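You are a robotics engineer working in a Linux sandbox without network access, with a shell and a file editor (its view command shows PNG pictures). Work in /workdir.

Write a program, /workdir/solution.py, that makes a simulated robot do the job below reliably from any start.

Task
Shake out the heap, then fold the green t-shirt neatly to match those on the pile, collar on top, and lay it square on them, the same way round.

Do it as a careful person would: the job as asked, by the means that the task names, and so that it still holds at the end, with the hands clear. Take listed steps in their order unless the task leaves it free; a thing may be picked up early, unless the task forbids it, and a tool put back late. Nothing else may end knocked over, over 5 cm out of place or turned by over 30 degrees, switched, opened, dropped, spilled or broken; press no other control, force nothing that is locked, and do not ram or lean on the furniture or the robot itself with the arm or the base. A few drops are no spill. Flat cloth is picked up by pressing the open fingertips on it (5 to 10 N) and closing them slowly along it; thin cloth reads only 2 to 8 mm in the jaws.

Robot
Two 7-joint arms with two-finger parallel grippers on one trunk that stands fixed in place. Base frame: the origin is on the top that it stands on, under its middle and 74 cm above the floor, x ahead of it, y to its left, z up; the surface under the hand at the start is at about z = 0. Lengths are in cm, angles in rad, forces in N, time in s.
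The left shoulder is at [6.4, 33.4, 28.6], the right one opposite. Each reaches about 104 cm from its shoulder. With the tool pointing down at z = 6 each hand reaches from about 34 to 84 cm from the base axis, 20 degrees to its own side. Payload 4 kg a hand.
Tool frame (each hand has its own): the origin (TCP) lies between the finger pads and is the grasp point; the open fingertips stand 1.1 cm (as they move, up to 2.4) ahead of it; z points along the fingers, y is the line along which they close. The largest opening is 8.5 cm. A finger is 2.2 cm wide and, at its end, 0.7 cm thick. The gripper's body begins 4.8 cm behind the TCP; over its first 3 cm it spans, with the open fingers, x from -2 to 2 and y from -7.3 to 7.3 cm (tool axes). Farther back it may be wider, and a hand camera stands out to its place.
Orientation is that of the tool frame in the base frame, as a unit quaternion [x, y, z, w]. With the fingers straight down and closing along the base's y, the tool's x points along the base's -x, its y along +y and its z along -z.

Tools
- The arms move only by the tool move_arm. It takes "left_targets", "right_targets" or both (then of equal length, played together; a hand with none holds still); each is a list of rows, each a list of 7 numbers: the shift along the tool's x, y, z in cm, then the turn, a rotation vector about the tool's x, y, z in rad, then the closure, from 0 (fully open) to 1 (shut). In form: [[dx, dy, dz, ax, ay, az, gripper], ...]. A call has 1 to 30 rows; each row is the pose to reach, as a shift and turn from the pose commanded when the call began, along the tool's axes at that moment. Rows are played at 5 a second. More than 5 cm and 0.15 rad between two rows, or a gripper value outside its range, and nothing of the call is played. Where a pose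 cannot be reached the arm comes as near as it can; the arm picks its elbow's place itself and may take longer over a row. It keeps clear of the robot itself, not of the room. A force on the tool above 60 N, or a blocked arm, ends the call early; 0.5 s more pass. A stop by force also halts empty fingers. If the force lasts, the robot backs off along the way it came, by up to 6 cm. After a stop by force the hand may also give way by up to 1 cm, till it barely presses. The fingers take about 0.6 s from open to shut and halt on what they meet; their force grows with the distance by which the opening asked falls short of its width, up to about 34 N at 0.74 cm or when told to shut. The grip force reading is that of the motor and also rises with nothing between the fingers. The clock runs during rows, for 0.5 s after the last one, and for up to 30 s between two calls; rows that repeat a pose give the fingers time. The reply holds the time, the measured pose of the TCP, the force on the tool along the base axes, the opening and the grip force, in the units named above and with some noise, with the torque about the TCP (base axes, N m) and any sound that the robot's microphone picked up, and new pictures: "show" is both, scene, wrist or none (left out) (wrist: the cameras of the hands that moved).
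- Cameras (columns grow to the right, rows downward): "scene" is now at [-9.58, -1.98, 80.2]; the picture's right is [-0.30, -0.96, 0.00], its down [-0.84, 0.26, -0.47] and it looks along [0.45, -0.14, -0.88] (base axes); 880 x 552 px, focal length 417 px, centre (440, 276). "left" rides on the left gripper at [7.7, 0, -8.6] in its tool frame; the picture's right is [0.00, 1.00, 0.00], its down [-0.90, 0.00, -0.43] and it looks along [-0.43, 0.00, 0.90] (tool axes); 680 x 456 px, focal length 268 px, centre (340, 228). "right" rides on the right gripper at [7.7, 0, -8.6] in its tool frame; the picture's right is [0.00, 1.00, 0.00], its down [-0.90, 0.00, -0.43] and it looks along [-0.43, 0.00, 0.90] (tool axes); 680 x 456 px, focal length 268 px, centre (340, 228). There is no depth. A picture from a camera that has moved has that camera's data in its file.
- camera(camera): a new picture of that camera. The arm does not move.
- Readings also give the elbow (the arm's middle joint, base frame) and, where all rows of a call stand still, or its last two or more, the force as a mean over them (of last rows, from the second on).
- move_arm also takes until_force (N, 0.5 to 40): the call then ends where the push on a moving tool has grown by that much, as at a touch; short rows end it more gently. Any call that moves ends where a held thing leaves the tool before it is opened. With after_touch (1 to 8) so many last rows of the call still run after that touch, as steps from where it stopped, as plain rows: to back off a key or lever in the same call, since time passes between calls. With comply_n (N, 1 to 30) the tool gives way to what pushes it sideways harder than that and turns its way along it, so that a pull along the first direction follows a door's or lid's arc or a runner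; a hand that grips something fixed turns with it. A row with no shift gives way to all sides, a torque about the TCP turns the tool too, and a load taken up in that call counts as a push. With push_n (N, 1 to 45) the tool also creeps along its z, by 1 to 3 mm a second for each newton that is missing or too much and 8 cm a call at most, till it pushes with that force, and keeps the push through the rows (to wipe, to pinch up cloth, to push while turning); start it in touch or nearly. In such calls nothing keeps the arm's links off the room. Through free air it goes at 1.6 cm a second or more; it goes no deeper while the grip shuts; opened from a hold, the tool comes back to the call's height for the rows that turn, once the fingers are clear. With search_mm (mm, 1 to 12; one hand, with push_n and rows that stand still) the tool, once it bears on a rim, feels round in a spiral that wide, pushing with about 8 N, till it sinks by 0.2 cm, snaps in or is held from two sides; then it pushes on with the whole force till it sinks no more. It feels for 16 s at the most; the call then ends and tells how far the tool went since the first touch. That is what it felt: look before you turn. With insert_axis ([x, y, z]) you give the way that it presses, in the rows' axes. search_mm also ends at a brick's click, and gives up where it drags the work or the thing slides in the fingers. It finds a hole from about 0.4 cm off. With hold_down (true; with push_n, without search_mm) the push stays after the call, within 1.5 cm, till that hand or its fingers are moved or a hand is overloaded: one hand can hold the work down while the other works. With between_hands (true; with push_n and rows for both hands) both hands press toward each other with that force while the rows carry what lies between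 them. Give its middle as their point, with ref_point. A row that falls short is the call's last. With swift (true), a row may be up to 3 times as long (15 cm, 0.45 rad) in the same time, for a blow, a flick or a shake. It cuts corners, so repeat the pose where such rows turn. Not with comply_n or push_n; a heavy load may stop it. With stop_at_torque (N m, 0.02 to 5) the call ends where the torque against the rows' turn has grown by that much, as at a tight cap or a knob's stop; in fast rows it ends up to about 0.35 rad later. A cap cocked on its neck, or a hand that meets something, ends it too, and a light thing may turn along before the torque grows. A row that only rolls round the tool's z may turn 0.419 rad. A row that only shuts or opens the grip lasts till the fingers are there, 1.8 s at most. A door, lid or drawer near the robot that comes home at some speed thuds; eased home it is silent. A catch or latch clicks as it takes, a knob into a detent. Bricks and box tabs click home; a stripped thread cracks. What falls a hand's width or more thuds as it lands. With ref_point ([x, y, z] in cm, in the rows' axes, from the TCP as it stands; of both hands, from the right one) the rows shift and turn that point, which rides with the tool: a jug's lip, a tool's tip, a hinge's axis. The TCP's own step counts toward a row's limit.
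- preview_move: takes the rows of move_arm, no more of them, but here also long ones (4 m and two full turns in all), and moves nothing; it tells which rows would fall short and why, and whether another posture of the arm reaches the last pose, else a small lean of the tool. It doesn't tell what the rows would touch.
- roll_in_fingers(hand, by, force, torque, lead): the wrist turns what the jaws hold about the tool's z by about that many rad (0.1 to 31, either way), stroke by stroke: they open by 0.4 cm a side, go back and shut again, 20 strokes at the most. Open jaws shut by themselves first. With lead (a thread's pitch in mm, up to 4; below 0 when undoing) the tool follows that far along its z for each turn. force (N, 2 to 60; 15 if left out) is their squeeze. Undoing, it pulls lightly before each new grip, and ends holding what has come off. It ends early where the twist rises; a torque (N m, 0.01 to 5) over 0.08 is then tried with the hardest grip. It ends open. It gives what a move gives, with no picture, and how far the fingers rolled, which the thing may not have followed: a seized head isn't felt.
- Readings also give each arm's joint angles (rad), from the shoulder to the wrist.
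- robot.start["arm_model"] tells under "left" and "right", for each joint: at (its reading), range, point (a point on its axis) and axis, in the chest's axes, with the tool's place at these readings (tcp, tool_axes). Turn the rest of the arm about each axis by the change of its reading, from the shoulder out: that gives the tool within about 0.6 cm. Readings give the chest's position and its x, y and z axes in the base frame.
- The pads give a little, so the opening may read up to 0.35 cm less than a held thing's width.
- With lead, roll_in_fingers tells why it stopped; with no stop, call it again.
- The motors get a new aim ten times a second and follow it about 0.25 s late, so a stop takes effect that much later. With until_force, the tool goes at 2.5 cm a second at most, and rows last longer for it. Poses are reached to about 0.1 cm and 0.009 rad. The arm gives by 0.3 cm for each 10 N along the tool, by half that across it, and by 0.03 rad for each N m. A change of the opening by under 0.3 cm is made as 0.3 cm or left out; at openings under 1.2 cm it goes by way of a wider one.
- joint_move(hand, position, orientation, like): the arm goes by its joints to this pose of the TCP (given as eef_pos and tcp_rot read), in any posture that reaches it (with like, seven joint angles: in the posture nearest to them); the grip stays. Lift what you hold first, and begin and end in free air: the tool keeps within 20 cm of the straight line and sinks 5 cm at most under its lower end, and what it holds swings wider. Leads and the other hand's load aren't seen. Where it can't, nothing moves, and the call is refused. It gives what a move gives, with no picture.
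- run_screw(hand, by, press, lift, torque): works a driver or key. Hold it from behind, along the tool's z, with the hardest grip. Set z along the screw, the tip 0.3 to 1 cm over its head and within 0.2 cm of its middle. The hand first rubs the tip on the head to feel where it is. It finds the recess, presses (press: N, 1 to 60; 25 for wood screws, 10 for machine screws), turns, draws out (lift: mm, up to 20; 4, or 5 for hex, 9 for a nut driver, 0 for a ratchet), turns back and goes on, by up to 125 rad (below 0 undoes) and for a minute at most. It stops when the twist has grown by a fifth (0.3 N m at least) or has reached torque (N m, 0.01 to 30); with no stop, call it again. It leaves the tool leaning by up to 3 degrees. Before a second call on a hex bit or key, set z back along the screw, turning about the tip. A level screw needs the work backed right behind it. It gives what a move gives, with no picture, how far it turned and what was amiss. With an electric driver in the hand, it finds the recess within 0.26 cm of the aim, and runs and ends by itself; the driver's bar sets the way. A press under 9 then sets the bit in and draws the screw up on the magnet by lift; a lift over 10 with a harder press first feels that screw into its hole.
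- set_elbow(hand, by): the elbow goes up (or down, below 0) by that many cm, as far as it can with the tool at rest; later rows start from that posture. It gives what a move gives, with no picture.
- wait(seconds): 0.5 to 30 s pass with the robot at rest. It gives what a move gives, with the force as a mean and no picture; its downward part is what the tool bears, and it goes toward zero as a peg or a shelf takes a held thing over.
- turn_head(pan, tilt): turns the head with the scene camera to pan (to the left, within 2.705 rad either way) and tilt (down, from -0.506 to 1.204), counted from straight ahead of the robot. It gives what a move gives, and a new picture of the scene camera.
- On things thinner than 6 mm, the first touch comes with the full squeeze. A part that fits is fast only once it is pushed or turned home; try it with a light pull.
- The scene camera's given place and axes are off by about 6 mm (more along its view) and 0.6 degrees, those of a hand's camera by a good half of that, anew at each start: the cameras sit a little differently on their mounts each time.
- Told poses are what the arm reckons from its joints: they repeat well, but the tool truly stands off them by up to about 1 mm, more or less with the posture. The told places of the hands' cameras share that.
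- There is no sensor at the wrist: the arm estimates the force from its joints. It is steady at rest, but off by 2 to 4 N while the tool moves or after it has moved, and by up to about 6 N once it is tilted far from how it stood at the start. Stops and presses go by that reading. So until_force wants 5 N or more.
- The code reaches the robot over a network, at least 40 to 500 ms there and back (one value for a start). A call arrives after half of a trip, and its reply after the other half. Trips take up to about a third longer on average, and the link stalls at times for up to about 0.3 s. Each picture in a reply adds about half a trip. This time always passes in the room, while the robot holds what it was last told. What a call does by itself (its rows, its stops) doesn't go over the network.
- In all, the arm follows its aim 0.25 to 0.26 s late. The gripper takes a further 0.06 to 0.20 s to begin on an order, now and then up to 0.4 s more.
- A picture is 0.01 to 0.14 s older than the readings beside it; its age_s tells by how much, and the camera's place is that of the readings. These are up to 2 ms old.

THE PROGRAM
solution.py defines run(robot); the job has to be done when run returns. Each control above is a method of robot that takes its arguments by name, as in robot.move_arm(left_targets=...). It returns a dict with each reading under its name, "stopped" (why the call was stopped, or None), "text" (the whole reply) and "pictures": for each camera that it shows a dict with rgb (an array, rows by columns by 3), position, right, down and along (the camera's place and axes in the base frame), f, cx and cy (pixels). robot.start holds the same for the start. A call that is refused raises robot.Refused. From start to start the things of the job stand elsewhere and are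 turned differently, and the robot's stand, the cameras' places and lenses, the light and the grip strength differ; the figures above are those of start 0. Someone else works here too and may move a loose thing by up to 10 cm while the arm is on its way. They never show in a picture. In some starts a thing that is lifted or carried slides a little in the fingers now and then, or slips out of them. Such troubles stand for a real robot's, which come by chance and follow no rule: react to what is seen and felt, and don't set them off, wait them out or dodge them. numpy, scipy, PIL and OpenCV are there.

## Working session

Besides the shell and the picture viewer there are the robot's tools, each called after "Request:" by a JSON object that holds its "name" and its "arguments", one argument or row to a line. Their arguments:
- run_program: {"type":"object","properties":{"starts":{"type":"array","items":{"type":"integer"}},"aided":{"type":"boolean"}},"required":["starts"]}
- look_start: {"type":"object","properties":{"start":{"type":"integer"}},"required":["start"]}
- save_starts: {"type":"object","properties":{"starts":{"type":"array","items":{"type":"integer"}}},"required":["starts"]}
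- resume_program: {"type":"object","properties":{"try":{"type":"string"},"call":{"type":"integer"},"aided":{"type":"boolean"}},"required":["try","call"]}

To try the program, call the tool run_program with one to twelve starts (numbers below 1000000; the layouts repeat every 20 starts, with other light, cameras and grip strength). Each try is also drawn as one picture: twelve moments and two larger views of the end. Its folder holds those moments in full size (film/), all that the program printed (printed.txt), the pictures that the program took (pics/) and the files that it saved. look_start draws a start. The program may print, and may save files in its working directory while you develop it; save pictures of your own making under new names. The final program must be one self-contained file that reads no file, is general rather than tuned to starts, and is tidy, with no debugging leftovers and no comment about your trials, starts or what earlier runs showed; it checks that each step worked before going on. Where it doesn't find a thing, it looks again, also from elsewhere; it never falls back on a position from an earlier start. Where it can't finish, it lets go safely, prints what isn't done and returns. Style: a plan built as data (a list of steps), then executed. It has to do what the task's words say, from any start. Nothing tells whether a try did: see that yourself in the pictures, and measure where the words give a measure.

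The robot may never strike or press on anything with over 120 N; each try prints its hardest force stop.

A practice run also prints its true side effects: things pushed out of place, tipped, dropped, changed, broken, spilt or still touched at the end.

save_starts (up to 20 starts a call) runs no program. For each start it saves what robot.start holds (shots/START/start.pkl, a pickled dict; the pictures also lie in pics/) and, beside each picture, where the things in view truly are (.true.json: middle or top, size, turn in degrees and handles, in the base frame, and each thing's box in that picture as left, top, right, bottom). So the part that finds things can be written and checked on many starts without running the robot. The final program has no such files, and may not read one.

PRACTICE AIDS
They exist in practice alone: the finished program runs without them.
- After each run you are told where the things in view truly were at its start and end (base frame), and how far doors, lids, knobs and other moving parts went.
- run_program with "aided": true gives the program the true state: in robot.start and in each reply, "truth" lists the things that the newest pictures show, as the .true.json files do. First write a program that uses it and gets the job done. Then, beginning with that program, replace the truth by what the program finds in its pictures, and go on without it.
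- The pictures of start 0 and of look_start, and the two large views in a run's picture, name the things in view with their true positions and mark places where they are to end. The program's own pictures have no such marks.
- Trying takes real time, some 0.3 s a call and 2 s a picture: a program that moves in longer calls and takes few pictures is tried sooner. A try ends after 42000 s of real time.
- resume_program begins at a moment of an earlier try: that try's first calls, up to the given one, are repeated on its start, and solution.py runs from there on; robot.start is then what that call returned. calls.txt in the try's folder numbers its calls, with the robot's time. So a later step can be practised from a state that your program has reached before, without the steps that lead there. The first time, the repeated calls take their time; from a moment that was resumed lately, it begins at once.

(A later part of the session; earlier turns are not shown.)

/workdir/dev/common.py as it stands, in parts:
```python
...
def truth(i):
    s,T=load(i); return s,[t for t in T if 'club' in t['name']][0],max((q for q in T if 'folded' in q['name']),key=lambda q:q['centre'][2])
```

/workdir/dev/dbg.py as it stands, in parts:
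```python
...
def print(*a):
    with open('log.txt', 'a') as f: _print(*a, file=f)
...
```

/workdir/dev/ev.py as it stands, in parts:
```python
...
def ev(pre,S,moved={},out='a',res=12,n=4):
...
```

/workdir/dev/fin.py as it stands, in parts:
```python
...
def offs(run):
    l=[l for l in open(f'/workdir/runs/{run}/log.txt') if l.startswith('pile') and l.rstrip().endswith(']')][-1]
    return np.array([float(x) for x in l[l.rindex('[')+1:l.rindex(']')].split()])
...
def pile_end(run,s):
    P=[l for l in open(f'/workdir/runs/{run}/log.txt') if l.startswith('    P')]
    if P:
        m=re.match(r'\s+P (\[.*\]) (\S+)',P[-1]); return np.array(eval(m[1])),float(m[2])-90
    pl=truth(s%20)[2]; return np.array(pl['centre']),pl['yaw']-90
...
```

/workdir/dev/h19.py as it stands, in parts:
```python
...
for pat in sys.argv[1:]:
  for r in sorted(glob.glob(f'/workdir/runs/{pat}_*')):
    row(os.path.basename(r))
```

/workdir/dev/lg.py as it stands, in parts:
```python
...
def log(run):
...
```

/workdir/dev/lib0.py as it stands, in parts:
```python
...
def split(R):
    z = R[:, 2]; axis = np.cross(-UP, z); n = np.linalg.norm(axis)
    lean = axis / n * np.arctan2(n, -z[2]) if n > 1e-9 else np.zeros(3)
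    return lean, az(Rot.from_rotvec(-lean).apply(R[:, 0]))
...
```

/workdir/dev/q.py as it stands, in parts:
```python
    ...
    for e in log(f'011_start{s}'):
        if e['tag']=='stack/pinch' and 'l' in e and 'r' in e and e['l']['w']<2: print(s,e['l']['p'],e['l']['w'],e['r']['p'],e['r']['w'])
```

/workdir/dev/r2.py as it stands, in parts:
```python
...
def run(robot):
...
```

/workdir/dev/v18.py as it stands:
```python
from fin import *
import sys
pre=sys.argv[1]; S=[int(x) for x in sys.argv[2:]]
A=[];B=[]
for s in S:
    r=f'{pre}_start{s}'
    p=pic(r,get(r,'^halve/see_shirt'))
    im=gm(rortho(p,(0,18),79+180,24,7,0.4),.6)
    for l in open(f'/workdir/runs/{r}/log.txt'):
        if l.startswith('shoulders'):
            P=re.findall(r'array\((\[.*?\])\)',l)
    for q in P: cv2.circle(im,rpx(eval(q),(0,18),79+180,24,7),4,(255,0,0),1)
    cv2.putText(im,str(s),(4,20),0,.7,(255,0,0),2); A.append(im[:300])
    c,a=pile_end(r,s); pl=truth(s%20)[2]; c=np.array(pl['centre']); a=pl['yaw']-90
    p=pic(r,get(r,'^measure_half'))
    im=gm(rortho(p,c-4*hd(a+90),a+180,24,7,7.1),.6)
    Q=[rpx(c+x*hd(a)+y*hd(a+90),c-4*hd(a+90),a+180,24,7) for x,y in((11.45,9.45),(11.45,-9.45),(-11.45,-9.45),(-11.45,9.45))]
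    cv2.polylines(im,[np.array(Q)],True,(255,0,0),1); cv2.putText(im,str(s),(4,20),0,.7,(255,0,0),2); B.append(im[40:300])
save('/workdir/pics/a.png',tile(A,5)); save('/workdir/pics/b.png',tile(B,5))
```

```bash
cd /workdir/dev; cat > e19.py <<'EOF'
from ev import *
import sys
pre=sys.argv[1]; S=[int(x) for x in sys.argv[2:]]
mv={s:(*pile_end(f'{pre}_start{s}',s)[0][:2], pile_end(f'{pre}_start{s}',s)[1]+90) for s in S}
ev(pre,S,mv,out='c',n=6,res=9)
EOF
S="284 304 324 344 364 384 288 308 328 348 368 388"; python3 e19.py 019 $S; sed -i 's/tile(A,5)/tile(A,6)/; s/tile(B,5)/tile(B,6)/; s/24,7/24,6/g; s/im\[:300\]/im[:260]/; s/im\[40:300\]/im[34:260]/' v18.py; python3 v18.py 019 $S; for s in $S; do echo == $s $(grep -E "variant|Could|Not done|lies folded|FAILED" ../runs/019_start$s/log.txt); done; python3 h19.py 019
cat > s19.py <<'EOF'
from fin import *
np.set_printoptions(precision=1,suppress=True,floatmode='fixed',sign=' ')
import glob,sys
def row(run):
    L=log(run)
    E=[e for e in L if e['tag'].startswith('spread') and 'k' in e and 'l' in e and 'r' in e]
    e=[e for e in E if e['tag']=='spread/shake'][0]
    m=(e['l']['p']+e['r']['p'])/2; d=e['l']['p']-e['r']['p']; a=np.degrees(np.arctan2(d[1],d[0]))-90
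    f=lambda p:np.array([(p-m)@hd(a),(p-m)@hd(a+90),p[2]])
    print(run)
    for q in E:
        if q['tag'] in('spread','spread/shake','spread/lay'): print('   ',f"{q['tag']:13} hand z {q['l']['p'][2]:4.0f} L{f(q['k'][2])} R{f(q['k'][3])} n{f(q['neck'])}")
for r in sorted(glob.glob(f'/workdir/runs/{sys.argv[1]}_*')): row(os.path.basename(r))
EOF
python3 s19.py 019
```

```text
284 size 22.4x19.3 fold -0.8(max-0.6) collar +0.3(max+0.7) L +0.1(max+0.4) R +0.3(max+0.5) print aside -1.3 turn -2
304 size 21.3x17.9 fold -0.6(max+0.1) collar -1.1(max-0.7) L -0.5(max-0.2) R -0.5(max-0.3) print aside -1.5 turn +3
324 size 22.1x19.0 fold -0.5(max+0.0) collar -0.2(max+0.2) L +0.3(max+0.6) R -0.2(max-0.0) print aside -0.9 turn -2
344 size 21.8x20.1 fold -0.1(max+0.8) collar -1.1(max-0.8) L +0.5(max+1.7) R +0.7(max+1.0) print aside -1.0 turn +2
364 size 24.9x18.7 fold +2.5(max+4.0) collar -0.5(max-0.4) L +0.4(max+1.1) R -0.6(max+0.2) print aside -0.9 turn +6
384 size 21.7x18.9 fold -0.6(max+0.2) collar -0.5(max-0.1) L -0.2(max-0.0) R +0.1(max+0.3) print aside -1.3 turn +2
288 size 23.3x19.1 fold +1.5(max+3.9) collar -1.1(max-0.9) L +0.2(max+1.3) R -0.0(max+0.5) print aside -0.9 turn +6
308 size 22.5x19.3 fold +0.7(max+1.9) collar -1.1(max-0.9) L -0.3(max+0.5) R +0.7(max+0.8) print aside -1.4 turn +4
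328 size 24.0x20.2 fold +1.5(max+4.0) collar -0.3(max+0.0) L +1.2(max+1.4) R +0.1(max+0.4) print aside -0.7 turn +3
348 size 22.7x19.9 fold -0.7(max-0.6) collar +0.6(max+0.9) L +0.2(max+0.7) R +0.8(max+1.0) print aside -1.4 turn -4
368 size 24.4x18.5 fold +1.5(max+2.8) collar +0.1(max+0.5) L -0.0(max+0.3) R -0.4(max-0.1) print aside -0.2 turn -0
388 size 22.7x19.8 fold -0.4(max+1.0) collar +0.2(max+0.5) L +0.7(max+1.0) R +0.2(max+0.5) print aside -2.0 turn +12
saved
== 284 variant {'limit': 1000000000.0, 'dip': 1} The shirt lies folded on the pile.
== 304 variant {'limit': 1000000000.0, 'dip': 0} The shirt lies folded on the pile.
== 324 variant {'limit': 1000000000.0, 'dip': 1} The shirt lies folded on the pile.
== 344 variant {'limit': 1000000000.0, 'dip': 1} The shirt lies folded on the pile.
== 364 variant {'limit': 1000000000.0, 'dip': 0} Could not get it square on the pile: the shirt does not lie square on the pile. Not done: get it square on the pile.
== 384 variant {'limit': 1000000000.0, 'dip': 1} The shirt lies folded on the pile.
== 288 variant {'limit': 1000000000.0, 'dip': 1} Could not get it square on the pile: the shirt does not lie square on the pile. Not done: get it square on the pile.
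== 308 variant {'limit': 1000000000.0, 'dip': 0} The shirt lies folded on the pile.
== 328 variant {'limit': 1000000000.0, 'dip': 1} Could not take it by its side: too little cloth is in the left hand. Could not get it square on the pile: the shirt does not lie square on the pile. Not done: get it square on the pile.
== 348 variant {'limit': 1000000000.0, 'dip': 1} The shirt lies folded on the pile.
== 368 variant {'limit': 1000000000.0, 'dip': 1} Could not get it square on the pile: the shirt does not lie square on the pile. Not done: get it square on the pile.
== 388 variant {'limit': 1000000000.0, 'dip': 0} Could not get it square on the pile: the shirt does not lie square on the pile. Not done: get it square on the pile.
019_start284  hemR[-2.4 -5.6  0.7] hemL[-4.4 14.8  5.9] R-L +2.0 neck[-8.0  0.6  7.8] print -4.6 edge -1.4 bow 1.0 ['21.56']
019_start288  hemR[ 1.0 -8.6  0.1] hemL[-3.5 14.7  6.2] R-L +4.5 neck[-6.9 -0.9  6.4] print -4.5 edge +0.7 bow 1.1 ['22.35']
019_start304  hemR[-0.2 -9.6  0.1] hemL[-1.2 10.4  6.4] R-L +1.0 neck[-5.7  0.2  6.8] print -2.1 edge +0.5 bow 0.6 ['22.09']
019_start308  hemR[-1.4 -8.3  0.2] hemL[-1.5 13.9  5.3] R-L +0.0 neck[-6.2  0.2  6.8] print -4.5 edge +1.5 bow 0.7 ['22.71']
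019_start324  hemR[-1.0 -8.4  0.2] hemL[-1.0 13.2  6.4] R-L +0.1 neck[-5.7  1.0  6.9] print -1.4 edge +1.1 bow 0.5 ['22.54']
019_start328  hemR[-2.8 -9.4  0.1] hemL[-6.0 14.2  4.7] R-L +3.2 neck[-6.6  0.8  6.8] print -4.1 edge -0.6 bow 0.7 ['22.06']
019_start344  hemR[ -0.9 -10.3   0.2] hemL[-2.7 14.3  6.0] R-L +1.8 neck[-5.6 -0.1  6.7] print -7.3 edge -0.9 bow 1.4 ['22.13']
019_start348  hemR[-0.2 -8.6  0.2] hemL[-3.8 14.5  6.1] R-L +3.6 neck[-7.5  0.4  8.3] print -2.5 edge -1.3 bow 1.0 ['21.74']
019_start364  hemR[-5.6 -9.9  1.1] hemL[-2.0 14.1  3.9] R-L -3.6 neck[-6.3 -0.5  6.6] print -0.3 edge +0.6 bow 0.7 ['22.74']
019_start368  hemR[ -3.9 -11.5   0.1] hemL[-6.6 13.9  5.2] R-L +2.7 neck[-8.1  0.7  6.4] print -0.5 edge +2.3 bow 0.7 ['22.70']
019_start384  hemR[ -2.1 -11.7   0.2] hemL[-2.7 13.0  6.4] R-L +0.6 neck[-6.8 -1.6  6.9] print -1.5 edge +0.6 bow 0.8 ['22.04']
019_start388  hemR[-4.1 -8.8  0.3] hemL[-5.5 14.6  4.6] R-L +1.4 neck[-6.3  0.3  8.2] print -15.1 edge -4.4 bow 1.2 ['19.52']
019_start284
    spread        hand z   45 L[  4.6  18.9  12.1] R[  4.4 -18.5  13.3] n[ 4.5  2.1  4.9]
    spread/shake  hand z   46 L[  1.2  17.4  12.3] R[ -0.3 -19.2  13.8] n[ 0.9  1.2  5.7]
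    spread        hand z   23 L[-1.1 15.9  0.1] R[ -2.2 -22.1   0.6] n[-11.1   0.2   0.7]
    spread        hand z   46 L[-3.1 17.7 12.7] R[ -1.1 -17.0  13.4] n[-7.8  0.6  6.6]
    spread/lay    hand z    9 L[-0.9 16.3  0.1] R[ -1.0 -18.1   0.5] n[-11.6   0.8   0.2]
    spread/lay    hand z   24 L[-0.9 16.3  0.1] R[ -0.9 -18.1   0.5] n[-11.7   1.0   0.2]
    spread        hand z   36 L[-0.9 16.3  0.1] R[ -0.9 -18.1   0.5] n[-11.7   1.0   0.2]
019_start288
    spread        hand z   45 L[-9.1 18.6 13.7] R[ -2.9 -17.7  12.2] n[-6.3  2.2  4.7]
    spread/shake  hand z   46 L[-5.9 15.8 13.5] R[  2.5 -16.8  13.0] n[ 0.3  2.3  5.3]
    spread        hand z   23 L[-8.1 16.3  0.3] R[ -1.6 -15.8   0.8] n[-11.1   2.9   0.2]
    spread        hand z   46 L[-9.3 14.7 13.9] R[ -2.2 -16.4  12.8] n[-8.2  2.4  6.4]
    spread/lay    hand z    9 L[-5.9 15.8  2.0] R[ -3.4 -20.0   0.9] n[-11.0   3.1   0.2]
    spread/lay    hand z   24 L[-5.9 15.8  2.0] R[ -3.4 -20.0   0.9] n[-11.0   3.1   0.2]
    spread        hand z   36 L[-5.9 15.8  2.0] R[ -3.4 -20.0   0.9] n[-11.0   3.1   0.2]
019_start304
    spread        hand z   45 L[-0.3 18.3 12.6] R[ -0.8 -17.2  13.2] n[-4.8  0.5  4.8]
    spread/shake  hand z   46 L[  1.2  20.4  14.0] R[  1.3 -17.8  14.0] n[ 1.7  0.6  5.7]
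    spread/lay    hand z    9 L[  0.4  18.2   0.6] R[ -3.0 -19.5   0.3] n[-10.5   0.5   0.2]
    spread/lay    hand z   24 L[  0.4  18.2   0.7] R[ -3.0 -19.5   0.3] n[-10.5   0.5   0.2]
    spread        hand z   36 L[  0.4  18.2   0.7] R[ -3.0 -19.5   0.3] n[-10.5   0.5   0.2]
019_start308
    spread        hand z   45 L[-10.2  13.6  15.2] R[ -5.4 -15.9  13.3] n[-5.1  2.2  4.9]
    spread/shake  hand z   46 L[-4.7 13.1 14.1] R[ -0.6 -15.6  13.6] n[ 1.5  2.3  5.6]
    spread/lay    hand z    9 L[-4.7 15.9  1.6] R[ -0.2 -15.6   0.7] n[-10.8   2.4   0.2]
    spread/lay    hand z   24 L[-4.7 15.9  1.6] R[ -0.2 -15.6   0.7] n[-10.8   2.4   0.2]
    spread        hand z   36 L[-4.7 15.9  1.6] R[ -0.2 -15.6   0.7] n[-10.8   2.4   0.2]
019_start324
    spread        hand z   45 L[-0.7 20.3 11.9] R[  6.7 -17.5  11.9] n[ 3.6  1.1  4.4]
    spread/shake  hand z   46 L[-4.2 20.5 13.2] R[  1.9 -18.9  12.3] n[ 0.5  1.2  5.3]
    spread        hand z   23 L[-7.2 20.8  0.9] R[ -5.6 -22.2   0.3] n[-8.0  1.8  0.2]
    spread        hand z   46 L[  2.3  19.7  12.2] R[  2.7 -18.8  11.9] n[ 4.5  1.3  5.5]
    spread/lay    hand z    9 L[-1.8 18.1  0.1] R[ -4.1 -21.3   0.1] n[-11.2   1.2   0.8]
    spread/lay    hand z   24 L[-1.8 18.1  0.1] R[ -4.1 -21.3   0.1] n[-11.2   1.2   0.8]
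    spread        hand z   36 L[-1.8 18.1  0.1] R[ -4.1 -21.3   0.1] n[-11.2   1.2   0.8]
019_start328
    spread        hand z   45 L[-8.4 16.8 12.2] R[ -5.5 -20.9  13.2] n[-5.4 -0.3  4.9]
    spread/shake  hand z   46 L[-4.6 16.7 12.5] R[  2.6 -19.3  13.2] n[-0.0 -0.1  5.5]
    spread        hand z   23 L[-7.7 17.2  1.6] R[ -6.2 -18.5   3.5] n[-11.9  -0.6   0.2]
    spread        hand z   46 L[-9.3 17.7 13.3] R[ -3.4 -20.0  13.2] n[-8.5 -0.6  6.6]
    spread/lay    hand z    9 L[-7.1 17.8  1.2] R[ -5.1 -20.0   1.8] n[-11.7  -0.6   0.2]
    spread/lay    hand z   24 L[-7.1 17.7  1.4] R[ -5.1 -20.0   1.8] n[-11.7  -0.6   0.2]
    spread        hand z   36 L[-7.1 17.7  1.4] R[ -5.1 -20.0   1.8] n[-11.7  -0.6   0.2]
019_start344
    spread        hand z   45 L[-8.7 16.3 14.2] R[ -2.7 -16.7  11.5] n[-5.5  3.2  4.9]
    spread/shake  hand z   46 L[-5.2 15.5 14.4] R[  1.9 -16.6  12.3] n[ 0.4  3.4  5.6]
    spread        hand z   23 L[-6.0 16.9  1.0] R[ -3.0 -18.0   0.6] n[-10.6   4.3   0.2]
    spread        hand z   46 L[-2.0 14.6 13.8] R[  2.9 -16.1  12.4] n[ 4.1  3.4  5.7]
    spread/lay    hand z    9 L[-5.3 15.6  2.0] R[ -2.9 -18.2   0.5] n[-10.6   3.9   0.2]
    spread/lay    hand z   24 L[-5.3 15.6  2.0] R[ -2.9 -18.2   0.5] n[-10.6   3.9   0.2]
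    spread        hand z   36 L[-5.3 15.6  2.0] R[ -2.9 -18.2   0.5] n[-10.6   3.9   0.2]
019_start348
    spread        hand z   45 L[-8.0 18.0 13.7] R[ -3.9 -17.6  11.0] n[-0.9  1.4  4.3]
    spread/shake  hand z   46 L[-5.5 19.6 14.2] R[  0.0 -18.1  11.6] n[ 0.4  1.9  5.4]
    spread        hand z   23 L[-2.5 22.6  1.4] R[ -5.1 -19.4   2.6] n[-10.7   1.5   0.6]
    spread        hand z   46 L[-0.5 18.1 13.5] R[ -2.0 -17.9  11.6] n[-6.0  1.7  5.8]
    spread/lay    hand z    9 L[  0.6  15.6   0.6] R[ -4.9 -19.4   2.5] n[-11.5   1.9   0.2]
    spread/lay    hand z   24 L[  0.6  15.6   0.6] R[ -4.9 -19.4   2.5] n[-11.6   1.8   0.2]
    spread        hand z   36 L[  0.6  15.6   0.6] R[ -4.9 -19.4   2.5] n[-11.6   1.8   0.2]
019_start364
    spread        hand z   45 L[-9.7 17.2 15.0] R[ -3.8 -18.3  12.5] n[-5.5  3.0  5.1]
    spread/shake  hand z   46 L[-5.5 16.3 14.7] R[  1.6 -17.5  12.9] n[ 0.7  3.1  5.7]
    spread/lay    hand z    9 L[-5.3 16.6  2.3] R[ -1.3 -18.3   0.7] n[-10.9   3.5   0.2]
    spread/lay    hand z   24 L[-5.3 16.6  2.3] R[ -1.3 -18.3   0.7] n[-10.9   3.5   0.2]
    spread        hand z   36 L[-5.3 16.6  2.3] R[ -1.3 -18.3   0.7] n[-10.9   3.5   0.2]
019_start368
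    spread        hand z   45 L[-10.3  17.3  13.3] R[ -3.2 -16.3  12.6] n[-4.7  1.6  4.8]
    spread/shake  hand z   46 L[-6.6 16.7 13.0] R[  2.5 -17.4  13.3] n[ 0.8  1.2  5.5]
    spread        hand z   23 L[-7.7 18.2  1.7] R[ -3.5 -18.6   0.3] n[-11.0   1.7   0.2]
    spread        hand z   46 L[-4.9 15.5 12.4] R[ -1.1 -19.0  13.6] n[ 4.8  0.9  5.7]
    spread/lay    hand z    9 L[-5.7 17.4  2.7] R[ -1.6 -18.8   0.2] n[-11.1   1.9   0.2]
    spread/lay    hand z   24 L[-5.5 17.5  2.7] R[ -1.6 -18.8   0.2] n[-11.1   1.9   0.2]
    spread        hand z   36 L[-5.5 17.5  2.7] R[ -1.6 -18.8   0.2] n[-11.1   1.9   0.2]
019_start384
    spread        hand z   45 L[-4.5 22.4 14.1] R[ -5.4 -18.4  11.4] n[-6.0  0.9  4.5]
    spread/shake  hand z   46 L[  2.2  17.6  13.3] R[ -0.2 -18.6  11.8] n[ 1.4  0.7  5.3]
    spread        hand z   23 L[-1.3 15.1  0.6] R[ -7.1 -21.5   0.6] n[-11.4   0.8   0.7]
    spread        hand z   46 L[-2.5 17.0 13.1] R[ -4.0 -19.4  12.2] n[-6.6  0.3  5.8]
    spread/lay    hand z    9 L[-0.1 16.2  0.6] R[ -3.5 -20.9   0.1] n[-11.5  -0.1   0.4]
    spread/lay    hand z   24 L[-0.1 16.2  0.6] R[ -3.5 -20.9   0.1] n[-11.5  -0.1   0.4]
    spread        hand z   36 L[-0.1 16.2  0.6] R[ -3.5 -20.9   0.1] n[-11.5  -0.1   0.4]
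019_start388
    spread        hand z   45 L[-6.8 16.1 12.9] R[ -5.7 -17.3  13.9] n[-1.6 -1.0  5.3]
    spread/shake  hand z   46 L[-4.7 17.2 13.7] R[ -0.9 -18.1  14.4] n[ 1.2 -0.9  6.5]
    spread/lay    hand z    9 L[-4.2 20.2  0.8] R[ -1.2 -18.4   0.6] n[-10.8  -1.1   0.2]
    spread/lay    hand z   24 L[-4.2 20.3  0.8] R[ -1.1 -18.5   0.6] n[-10.8  -1.0   0.2]
    spread        hand z   36 L[-4.2 20.3  0.8] R[ -1.1 -18.5   0.6] n[-10.8  -1.0   0.2]
```

View /workdir/pics/a.png

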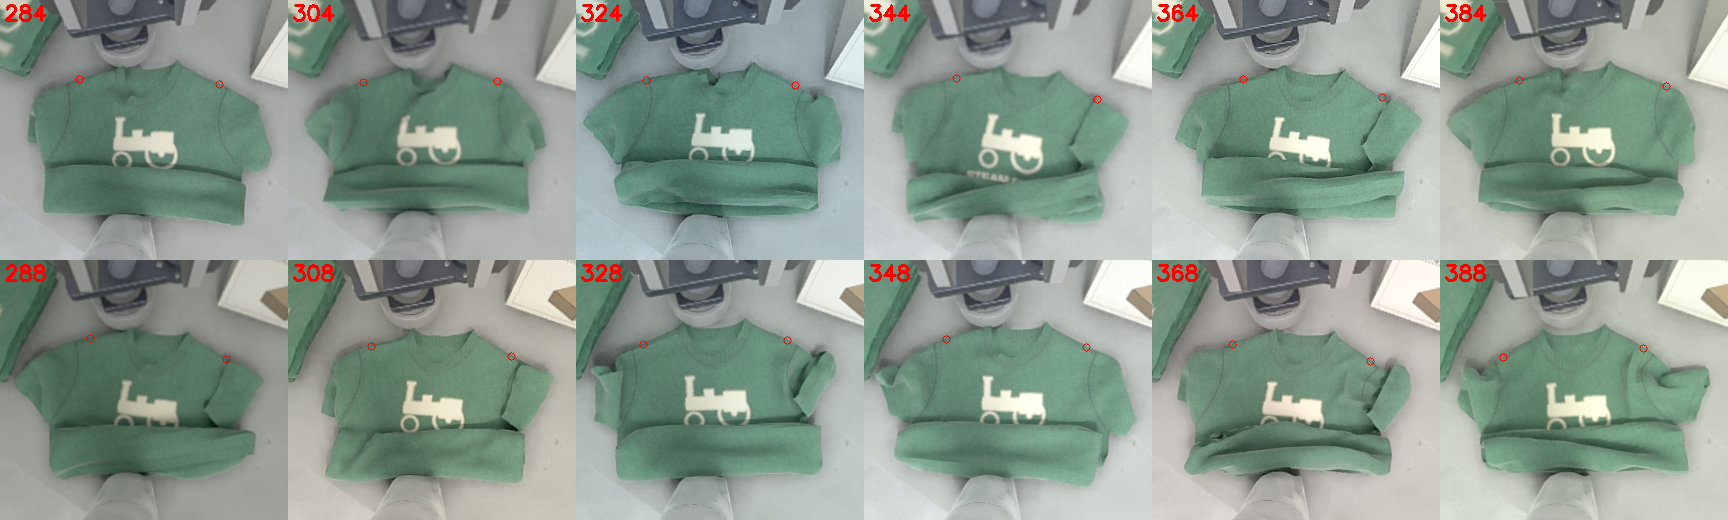

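View /workdir/pics/b.png

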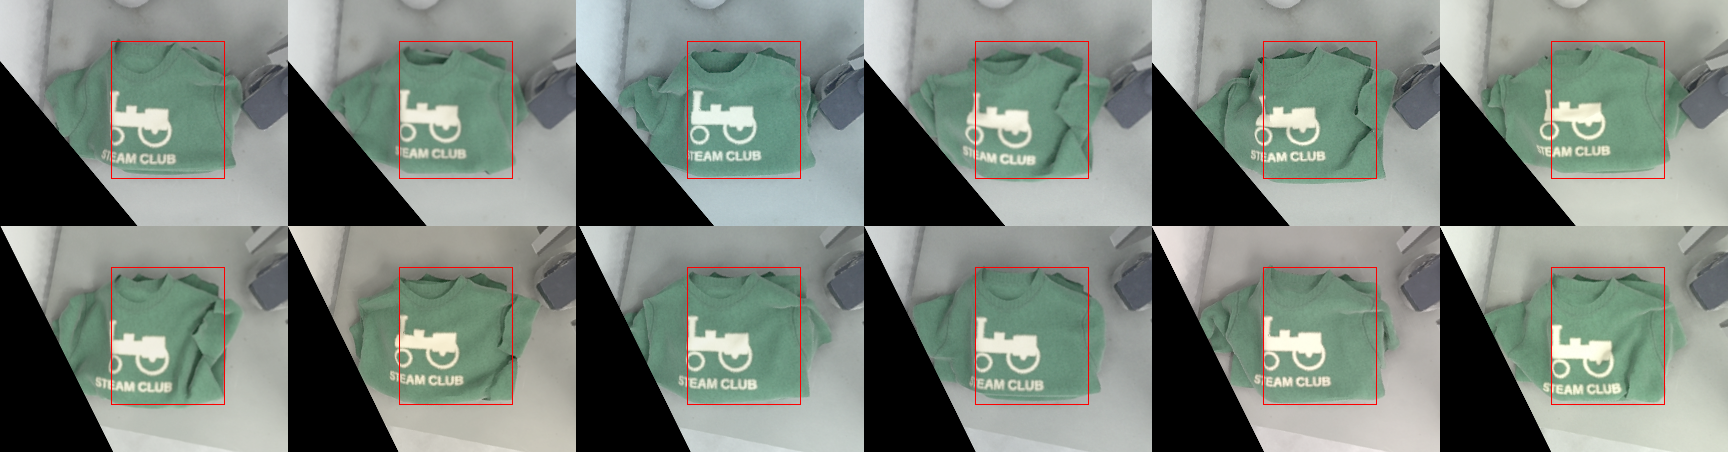

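View /workdir/pics/c.png

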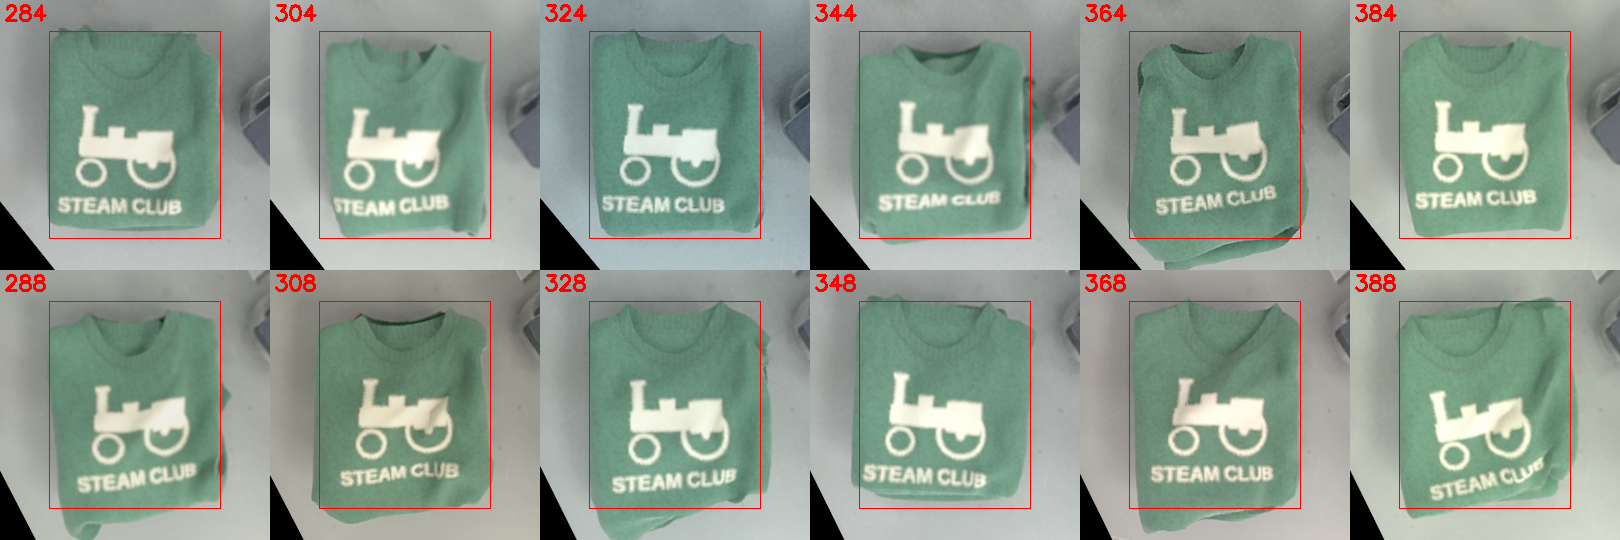

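```bash
cd /workdir/dev; cat > g19.py <<'EOF'
from fin import *
np.set_printoptions(precision=1,suppress=True,floatmode='fixed',sign=' ')
import glob,sys
def row(run):
    L=log(run)
    P=[e for e in L if e['tag']=='take_side/pinch' and 'l' in e and 'r' in e]
    S=[e for e in L if e['tag']=='stack' and 'l' in e and 'r' in e and 'k' in e]
    if not P or not S: return
    p0=P[-2]; e=P[-1]; q=S[0]
    def fr(e):
        m=e['r']['p']; d=e['l']['p']-e['r']['p']; a=np.degrees(np.arctan2(d[1],d[0]))
        return lambda p:np.array([(p-m)@hd(a),(p-m)@hd(a+90),p[2]-m[2]+2.4])
    T=open(f'/workdir/runs/{run}/log.txt').read()
    so=re.findall(r'set_on Pose\(tip=array\((\[.*?\])\), yaw=(\S+), lean=array\((\[.*?\])\)\) (\S+)',T)[-2:]
    felt=float(re.findall(r'pile felt (\S+)',T)[-1])
    tipR=np.array(eval(so[0][0])); tipL=np.array(eval(so[1][0])); a=float(so[0][1]); f0=lambda p:np.array([(p-tipR)@hd(a),(p-tipR)@hd(a+90),p[2]])
    lean=lambda k:np.array([np.array(eval(so[k][2]))@hd(a),np.array(eval(so[k][2]))@hd(a+90)])
    s=int(run.split('start')[1]); pl=truth(s%20)[2]; d=tipR-np.array(pl['centre']); pa=pl['yaw']-90
    print(f"{run:13} w L{e['l']['w']:.2f} R{e['r']['w']:.2f} felt {felt:.2f} tipz R{tipR[2]:.2f} L{tipL[2]:.2f} Rlean{lean(0)} on pile({d@hd(pa):.1f},{d@hd(pa+90):.1f}) hemL before{f0(p0['k'][1]) if 'k' in p0 else ''} lifted{f0(e['k'][1]) if 'k' in e else ''} hang{fr(q)(q['k'][1])}")
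for pat in sys.argv[1:]:
  for r in sorted(glob.glob(f'/workdir/runs/{pat}_*')):
    try: row(os.path.basename(r))
    except Exception as ex: print(r,repr(ex))
EOF
python3 g19.py 013 017 018 019; diff <(sed -n '/def take_side/,/def stack/p' c3_016.py) <(sed -n '/def take_side/,/def stack/p' c3.py)
```

```text
/workdir/runs/013_start0 IndexError('list index out of range')
/workdir/runs/013_start1 IndexError('list index out of range')
/workdir/runs/013_start10 IndexError('list index out of range')
/workdir/runs/013_start14 IndexError('list index out of range')
/workdir/runs/013_start2 IndexError('list index out of range')
/workdir/runs/013_start3 IndexError('list index out of range')
/workdir/runs/013_start4 IndexError('list index out of range')
/workdir/runs/013_start5 IndexError('list index out of range')
/workdir/runs/013_start6 IndexError('list index out of range')
/workdir/runs/013_start8 IndexError('list index out of range')
/workdir/runs/013_start9 IndexError('list index out of range')
017_start104  w L0.48 R0.76 felt 6.08 tipz R6.03 L6.13 Rlean[ 3.7 -1.9] on pile(-4.2,5.8) hemL before[ 1.7  4.2  3.5] lifted[ 1.2  4.8  4.6] hang[ 1.1  1.2 -7.0]
017_start108  w L0.43 R0.64 felt 5.90 tipz R6.03 L6.11 Rlean[ 7.0  0.0] on pile(-3.9,8.2) hemL before[-6.3  0.1  4.2] lifted[-5.7  1.3  4.7] hang[-5.0  2.4 -4.9]
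017_start124  w L0.49 R0.73 felt 6.05 tipz R6.21 L6.38 Rlean[ 0.7 -3.0] on pile(-4.5,3.3) hemL before[-3.3  5.0  6.4] lifted[-2.4  3.4  6.4] hang[-3.0  1.0 -4.0]
017_start128  w L0.43 R0.48 felt 5.91 tipz R5.84 L5.92 Rlean[ 7.0 -0.0] on pile(-3.8,6.0) hemL before[-4.5  3.7  4.3] lifted[-4.2  0.4  2.0] hang[-3.9  1.1 -7.2]
017_start144  w L0.63 R0.69 felt 6.28 tipz R6.22 L6.35 Rlean[ 2.6 -2.1] on pile(-3.9,5.0) hemL before[-4.7  4.7  7.2] lifted[-4.9  2.4  7.7] hang[-5.1  1.9 -1.2]
017_start148  w L0.52 R0.67 felt 6.25 tipz R6.18 L6.26 Rlean[ 7.0 -0.0] on pile(-4.0,7.8) hemL before[-2.7  2.0  5.0] lifted[-3.8  1.3  8.2] hang[-3.6  1.6 -0.9]
017_start164  w L0.44 R0.44 felt 6.21 tipz R6.16 L6.26 Rlean[ 3.7 -1.9] on pile(-4.4,5.9) hemL before[-5.8  2.1  5.0] lifted[-5.9  2.7  4.6] hang[  7.0   3.4 -18.8]
017_start168  w L0.44 R0.68 felt 6.20 tipz R6.33 L6.41 Rlean[ 7.0 -0.0] on pile(-4.2,5.6) hemL before[-3.9  4.3  5.7] lifted[-4.3  2.1  6.6] hang[-4.2  0.5 -2.9]
017_start24   w L0.75 R0.72 felt 6.36 tipz R6.51 L6.65 Rlean[ 1.6 -2.4] on pile(-4.3,4.4) hemL before[-1.9  1.1  6.4] lifted[-1.7  1.4  9.3] hang[-1.8  1.0 -0.1]
017_start28   w L0.47 R0.39 felt 6.24 tipz R6.37 L6.45 Rlean[ 7.0 -0.0] on pile(-3.7,5.9) hemL before[-4.5  3.7  4.4] lifted[-4.5  3.7  3.9] hang[  7.4   3.9 -17.8]
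018_start184  w L0.44 R0.48 felt 6.33 tipz R6.30 L6.46 Rlean[ 2.5 -1.8] on pile(-2.8,2.9) hemL before[-2.0  6.6  5.5] lifted[-2.2  6.7  6.0] hang[ 10.2   3.8 -15.8]
018_start188  w L0.36 R0.65 felt 6.18 tipz R6.16 L6.24 Rlean[ 7.0 -0.0] on pile(-2.7,5.1) hemL before[-4.3  0.4  7.3] lifted[-4.1  0.2 10.0] hang[-3.8  0.1  0.7]
018_start204  w L0.65 R0.48 felt 6.06 tipz R6.06 L6.20 Rlean[ 2.6 -2.4] on pile(-3.9,4.3) hemL before[-6.1  5.4  5.4] lifted[-5.0  6.5  5.9] hang[-1.9  1.5 -9.0]
018_start208  w L0.56 R0.52 felt 6.00 tipz R5.98 L6.06 Rlean[ 7.0  0.0] on pile(-3.5,3.1) hemL before[ 0.9  7.6  2.3] lifted[ 1.8  7.8  2.3] hang[  8.7   4.4 -14.5]
018_start224  w L0.48 R0.48 felt 6.21 tipz R6.19 L6.30 Rlean[ 4.3 -1.1] on pile(-3.4,5.9) hemL before[-0.8  4.1  3.7] lifted[-1.1  4.0  4.6] hang[-0.5 -0.1 -6.1]
018_start228  w L0.59 R0.57 felt 6.08 tipz R6.06 L6.14 Rlean[ 7.0  0.0] on pile(-4.4,5.0) hemL before[-6.7  3.7  4.8] lifted[-6.4  4.4  4.2] hang[  5.9   3.8 -17.4]
018_start244  w L0.68 R0.75 felt 6.28 tipz R6.30 L6.40 Rlean[ 3.7 -2.3] on pile(-4.5,6.0) hemL before[-0.5  1.9  6.4] lifted[ 0.1  0.4  8.1] hang[ 0.0  0.1 -1.1]
018_start248  w L0.37 R0.44 felt 6.05 tipz R6.03 L6.11 Rlean[ 7.0  0.0] on pile(-3.2,3.1) hemL before[ 1.8  5.5  6.4] lifted[ 1.6  5.3  6.4] hang[ 11.0   3.4 -15.5]
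018_start264  w L0.74 R0.90 felt 5.96 tipz R5.95 L6.10 Rlean[ 1.7 -2.6] on pile(-4.6,5.3) hemL before[-2.4  3.2  6.4] lifted[-2.4  1.4  6.4] hang[-2.4  1.0 -2.6]
018_start268  w L0.60 R0.60 felt 6.08 tipz R6.06 L6.14 Rlean[ 7.0  0.0] on pile(-3.9,4.9) hemL before[-1.2  3.5  6.4] lifted[-2.2  3.0  6.5] hang[-2.5  0.8 -4.8]
019_start284  w L0.59 R0.68 felt 6.18 tipz R6.18 L6.30 Rlean[ 2.7 -2.3] on pile(-4.1,5.1) hemL before[-2.8  4.7  5.9] lifted[-2.1  4.0  6.4] hang[-2.8  0.6 -5.5]
019_start288  w L0.61 R0.43 felt 6.35 tipz R6.33 L6.41 Rlean[ 7.0  0.0] on pile(-3.1,3.6) hemL before[-3.0  6.7  6.2] lifted[-2.8  6.2  7.1] hang[ 12.1   3.6 -16.5]
019_start304  w L0.60 R0.64 felt 6.32 tipz R6.31 L6.44 Rlean[ 2.7 -2.2] on pile(-4.5,5.1) hemL before[ 1.1  0.5  6.4] lifted[ 1.5  0.2  8.5] hang[ 1.4 -0.1 -0.9]
019_start308  w L0.61 R0.48 felt 6.25 tipz R6.23 L6.31 Rlean[ 7.0  0.0] on pile(-3.7,4.3) hemL before[-0.4  5.3  5.3] lifted[-0.6  5.3  5.4] hang[ 0.3  0.6 -8.5]
019_start324  w L0.37 R0.78 felt 6.30 tipz R6.28 L6.41 Rlean[ 3.5 -1.6] on pile(-4.2,5.8) hemL before[ 0.7  2.8  6.4] lifted[ 0.6  0.7  8.1] hang[ 0.5  0.5 -1.3]
019_start328  w L0.51 R0.51 felt 6.27 tipz R6.25 L6.33 Rlean[ 7.0  0.0] on pile(-3.9,6.7) hemL before[-4.9  3.0  4.1] lifted[-4.5  3.4  4.0] hang[ 10.1   3.3 -17.8]
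019_start344  w L0.76 R0.55 felt 5.90 tipz R5.91 L6.02 Rlean[ 3.6 -2.1] on pile(-2.9,4.1) hemL before[-2.6  5.2  6.0] lifted[-2.5  6.2  4.4] hang[-0.5  0.3 -8.7]
019_start348  w L0.61 R0.57 felt 6.20 tipz R6.18 L6.26 Rlean[ 7.0  0.0] on pile(-4.3,5.6) hemL before[-2.3  4.5  6.1] lifted[-2.1  3.3  6.4] hang[-1.6  0.6 -4.6]
019_start364  w L0.71 R0.48 felt 6.28 tipz R6.28 L6.41 Rlean[ 3.5 -1.9] on pile(-3.0,3.9) hemL before[-1.4  5.3  3.9] lifted[-1.0  5.5  3.4] hang[  9.8   3.7 -16.2]
019_start368  w L0.64 R0.41 felt 6.17 tipz R6.15 L6.23 Rlean[ 7.0  0.0] on pile(-4.1,4.5) hemL before[-4.7  5.3  5.2] lifted[-4.4  5.6  4.6] hang[  9.3   5.2 -16.7]
019_start384  w L0.63 R0.63 felt 6.28 tipz R6.27 L6.45 Rlean[-0.2 -3.3] on pile(-4.8,3.3) hemL before[-0.5  4.7  6.4] lifted[-0.5  3.9  6.9] hang[-1.2  0.9 -5.7]
019_start388  w L0.59 R0.68 felt 6.06 tipz R6.04 L6.12 Rlean[ 7.0 -0.0] on pile(-3.0,6.2) hemL before[-5.7  3.3  4.6] lifted[-5.5  3.2  6.8] hang[-5.4  0.8 -3.5]
3,4c3,4
<         surface, opening = (self.pile.top, 5.6) if self.site.cramped else (0.0, 4.8)
<         self.pinch(in_line(self.fold, SIDE_FOLD, 0), surface, opening)
---
>         surface = self.pile.top - 0.15 if self.site.cramped else 0.0      # the pile gives a little
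>         self.pinch(in_line(self.fold, SIDE_FOLD, 0), surface, 4.8)
```

```bash
cd /workdir/dev; cat > g20.py <<'EOF'
from fin import *
np.set_printoptions(precision=1,suppress=True,floatmode='fixed',sign=' ')
import glob,sys
def row(run):
    L=log(run)
    P=[e for e in L if e['tag'] in('take_side/pinch','stack/pinch') and 'l' in e and 'r' in e]
    S=[e for e in L if e['tag']=='stack' and 'l' in e and 'r' in e and 'k' in e]
    if not P or not S: return
    e=P[-1]; q=S[0]
    def fr(e):
        m=e['r']['p']; d=e['l']['p']-e['r']['p']; a=np.degrees(np.arctan2(d[1],d[0]))
        return lambda p:np.array([(p-m)@hd(a),(p-m)@hd(a+90),p[2]-m[2]+2.4])
    print(f"{run:13} w L{e['l']['w']:.2f} R{e['r']['w']:.2f} F {e['r']['F']} lifted{fr(e)(e['k'][1]) if 'k' in e else ''} hang{fr(q)(q['k'][1])}")
for pat in sys.argv[1:]:
  for r in sorted(glob.glob(f'/workdir/runs/{pat}_*')):
    try: row(os.path.basename(r))
    except Exception as ex: print(r,repr(ex))
EOF
python3 g20.py 009 012 013; grep -n -A4 "take_side/pinch move_arm" ../runs/019_start368/log.txt | cut -c1-200; grep -A3 "feel_pile move_arm" ../runs/019_start368/log.txt | cut -c1-260; tail -n 60 ../runs/019_start368/calls.txt | grep -n "" | sed -n 45,56p | cut -c1-400
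```

```text
009_start0    w L0.77 R0.67 F [ 1.0  1.2 -0.3] lifted[-2.1  4.3 -3.0] hang[-2.2  0.8 -6.1]
009_start1    w L0.52 R0.64 F [ 1.9 -2.7 -1.7] lifted[-4.5  3.8 -3.0] hang[-4.5  2.5 -5.7]
009_start10   w L0.60 R0.60 F [ 0.0  1.1 -1.9] lifted[-2.0  3.0 -3.0] hang[-2.3  0.2 -5.0]
009_start11   w L0.64 R0.52 F [ 1.5  2.2 -0.2] lifted[-1.3  2.5 -3.0] hang[-1.5  0.4 -5.3]
009_start15   w L0.44 R0.63 F [ 1.3 -0.8  0.5] lifted[-3.7  4.4 -3.0] hang[-4.4  1.3 -5.9]
009_start19   w L0.63 R0.73 F [-1.5  0.7 -0.4] lifted[-3.8  2.6 -2.9] hang[-4.4  1.1 -4.5]
009_start2    w L0.67 R0.60 F [-0.9  0.3 -0.7] lifted[-3.4  4.0 -3.0] hang[-4.1  2.6 -6.7]
009_start3    w L0.61 R0.75 F [-1.2  2.1 -0.6] lifted[-3.8  4.4 -2.9] hang[-3.8  2.4 -6.1]
009_start5    w L0.76 R0.80 F [ 0.2 -1.8 -0.3] lifted[-1.8  1.7 -2.9] hang[-2.0  0.6 -3.5]
009_start6    w L0.71 R0.68 F [-1.0  0.3  0.0] lifted[-2.7  4.1 -2.9] hang[-3.4  2.4 -6.1]
009_start7    w L0.64 R0.76 F [ 1.0 -1.4 -0.6] lifted[-1.8  3.6 -2.8] hang[-1.7  0.2 -5.2]
009_start9    w L0.76 R0.61 F [-1.5 -1.5  1.0] lifted[-1.5  5.5 -2.9] hang[-2.4  1.2 -6.7]
012_start0    w L0.77 R0.70 F [-1.1  0.0  0.6] lifted[-4.3  2.2 -2.9] hang[-4.5  4.5 -1.4]
012_start1    w L0.64 R0.81 F [ 2.8  1.0 -1.6] lifted[-3.0  2.2 -2.7] hang[-3.7  4.3 -1.5]
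012_start2    w L0.72 R0.77 F [-0.5 -1.6  0.8] lifted[-4.2  3.5 -2.9] hang[-4.7  5.7 -1.4]
012_start3    w L0.75 R0.82 F [-1.6  2.5 -1.0] lifted[-2.3  2.2 -2.9] hang[-2.3  5.1 -1.4]
012_start4    w L0.75 R0.68 F [-0.5 -0.7 -1.9] lifted[-1.0  2.3 -1.9] hang[-1.3  4.4 -0.6]
012_start5    w L0.63 R0.71 F [ 1.1 -1.1 -0.2] lifted[-3.1  1.2 -2.9] hang[-3.3  0.1 -4.1]
012_start6    w L0.53 R0.83 F [-0.7  0.4  0.5] lifted[-1.6  2.0 -2.9] hang[-2.6  0.8 -4.6]
012_start8    w L0.68 R0.85 F [-0.9  0.7  0.6] lifted[-2.0  0.7 -1.8] hang[-1.5  2.7 -1.4]
012_start9    w L0.65 R0.68 F [-0.4 -0.4  2.3] lifted[-2.5  3.4 -3.0] hang[-3.7  3.5 -3.7]
013_start0    w L0.51 R0.64 F [ 0.1  0.1 -1.6] lifted[-3.8  4.2 -2.8] hang[-4.2  1.3 -3.4]
013_start1    w L0.72 R0.64 F [ 1.2 -0.2 -1.2] lifted[-2.7  1.2 -2.4] hang[-2.4  0.4 -0.9]
013_start10   w L0.56 R0.68 F [ 0.8  1.9 -3.5] lifted[-3.8  2.9 -2.8] hang[-3.9  1.7 -4.7]
013_start14   w L0.59 R0.53 F [ 1.4 -0.5  0.7] lifted[-3.5  5.5 -2.9] hang[-4.0  1.8 -6.2]
013_start2    w L0.60 R0.67 F [ 0.6  1.8 -0.9] lifted[-3.1  5.0 -2.9] hang[-3.7  1.6 -5.4]
013_start3    w L0.68 R0.65 F [-1.1  1.4 -0.9] lifted[-3.4  2.5 -2.9] hang[-3.6  1.9 -3.9]
013_start4    w L0.57 R0.47 F [ 1.4  0.9 -1.4] lifted[-3.6  5.5 -2.7] hang[-1.7  2.2 -6.3]
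013_start5    w L0.61 R0.71 F [ 0.3 -2.0 -0.2] lifted[-1.8  2.6 -2.7] hang[-1.5  1.5 -1.6]
013_start6    w L0.59 R0.68 F [-0.3  0.7 -0.8] lifted[-4.0  3.2 -2.9] hang[-4.5  1.3 -2.2]
013_start8    w L0.60 R0.80 F [ 0.0  0.3  0.4] lifted[-1.6  2.2 -2.7] hang[-1.4  0.5 -4.2]
013_start9    w L0.65 R0.72 F [-1.1 -1.0  0.2] lifted[-4.1  3.0 -2.4] hang[-4.9  1.9 -5.2]
279:#63 take_side/pinch move_arm rows=2 t=210.8 real=4359   
280-    l p=[25.12, 9.41, 21.33] F=[0.3, 0.6, 0.9] w=4.8 g=0.2 q=[0.34, 0.12, -0.38, 2.1, -0.19, 0.92, -1.58] 
281-    r p=[15.33, -5.41, 21.44] F=[-0.6, 0.7, -0.4] w=4.8 g=0.1 q=[1.35, -0.0, 0.08, 2.2, 0.04, 0.82, -0.31]
282-    T [25.5, -4.8, 4.9] [[31.8, -17.1, 0.1], [9.3, -4.9, 5.2], [10.5, 6.6, 1.8], [39.9, -16.3, 2.6]] [19.4, -13.6, 6.4] 0.45
283-    P [22.3, -3.0, 5.2] 146.0
284:#64 take_side/pinch move_arm rows=10 t=218.4 real=4946 PIC  
285-    l p=[23.71, 7.31, 11.59] F=[0.5, 0.1, -2.1] w=0.64 g=4.5 q=[0.49, 0.34, -0.36, 2.26, -0.14, 0.52, -1.69] 
286-    r p=[16.1, -4.15, 11.54] F=[0.4, 0.5, -2.3] w=0.41 g=23.7 q=[1.32, 0.26, 0.06, 2.35, 0.06, 0.42, -0.34]
287-    T [24.8, -4.1, 5.6] [[30.5, -16.2, 0.1], [9.2, -4.4, 4.6], [10.9, 6.0, 2.8], [39.4, -18.1, 0.9]] [17.4, -13.0, 7.8] 0.44
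288-    P [22.3, -3.0, 5.2] 146.0
#11 feel_pile move_arm rows=9 t=37.1 real=133   
    r p=[22.52, -2.7, 10.84] F=[-1.4, 0.0, 0.3] w=0.0 g=20.2 q=[1.08, 0.4, 0.01, 2.13, -0.01, 0.62, -1.19]
    T [-0.8, 15.7, 3.4] [[5.2, 21.0, 0.1], [0.1, 15.9, 0.1], [-10.4, 20.9, 0.1], [8.1, 12.7, 0.1]] [-9.3, 12.5, 0.8] 0.2
    P [22.3, -3.0, 5.2] 146.0
#12 feel_pile move_arm rows=20 t=40.1 real=151  stopped in row 12 (right hand): the force on the tool changed by as much as was asked; the commanded pose now lies on the row's line, as far along as the tool got 
    r p=[22.49, -2.72, 8.47] F=[-0.7, -0.5, 0.7] w=0.0 g=13.7 q=[1.08, 0.45, 0.01, 2.15, -0.01, 0.54, -1.19]
    T [-0.8, 15.7, 3.4] [[5.2, 21.0, 0.1], [0.1, 15.9, 0.1], [-10.4, 20.9, 0.1], [8.1, 12.7, 0.1]] [-9.3, 12.5, 0.8] 0.2
    P [22.3, -3.0, 5.1] 146.0
#13 feel_pile move_arm rows=6 t=42.0 real=163   
    r p=[22.56, -2.8, 33.07] F=[0.6, -0.5, -1.8] w=8.53 g=0.1 q=[1.07, 0.09, 0.0, 1.69, 0.0, 1.36, -1.2]
    T [-0.8, 15.7, 3.4] [[5.2, 21.0, 0.1], [0.1, 15.9, 0.1], [-10.4, 20.9, 0.1], [8.1, 12.7, 0.1]] [-9.3, 12.5, 0.8] 0.2
    P [22.3, -3.0, 5.2] 146.0
45:57 180.2 s move_arm
46:58 187.7 s joint_move
47:59 198.0 s joint_move
48:60 198.1 s camera
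49:61 202.5 s joint_move
50:62 209.8 s joint_move
51:63 210.8 s move_arm
52:64 218.4 s move_arm
53:65 223.1 s move_arm
54:66 226.1 s move_arm
55:67 229.3 s move_arm
56:68 231.6 s move_arm
```

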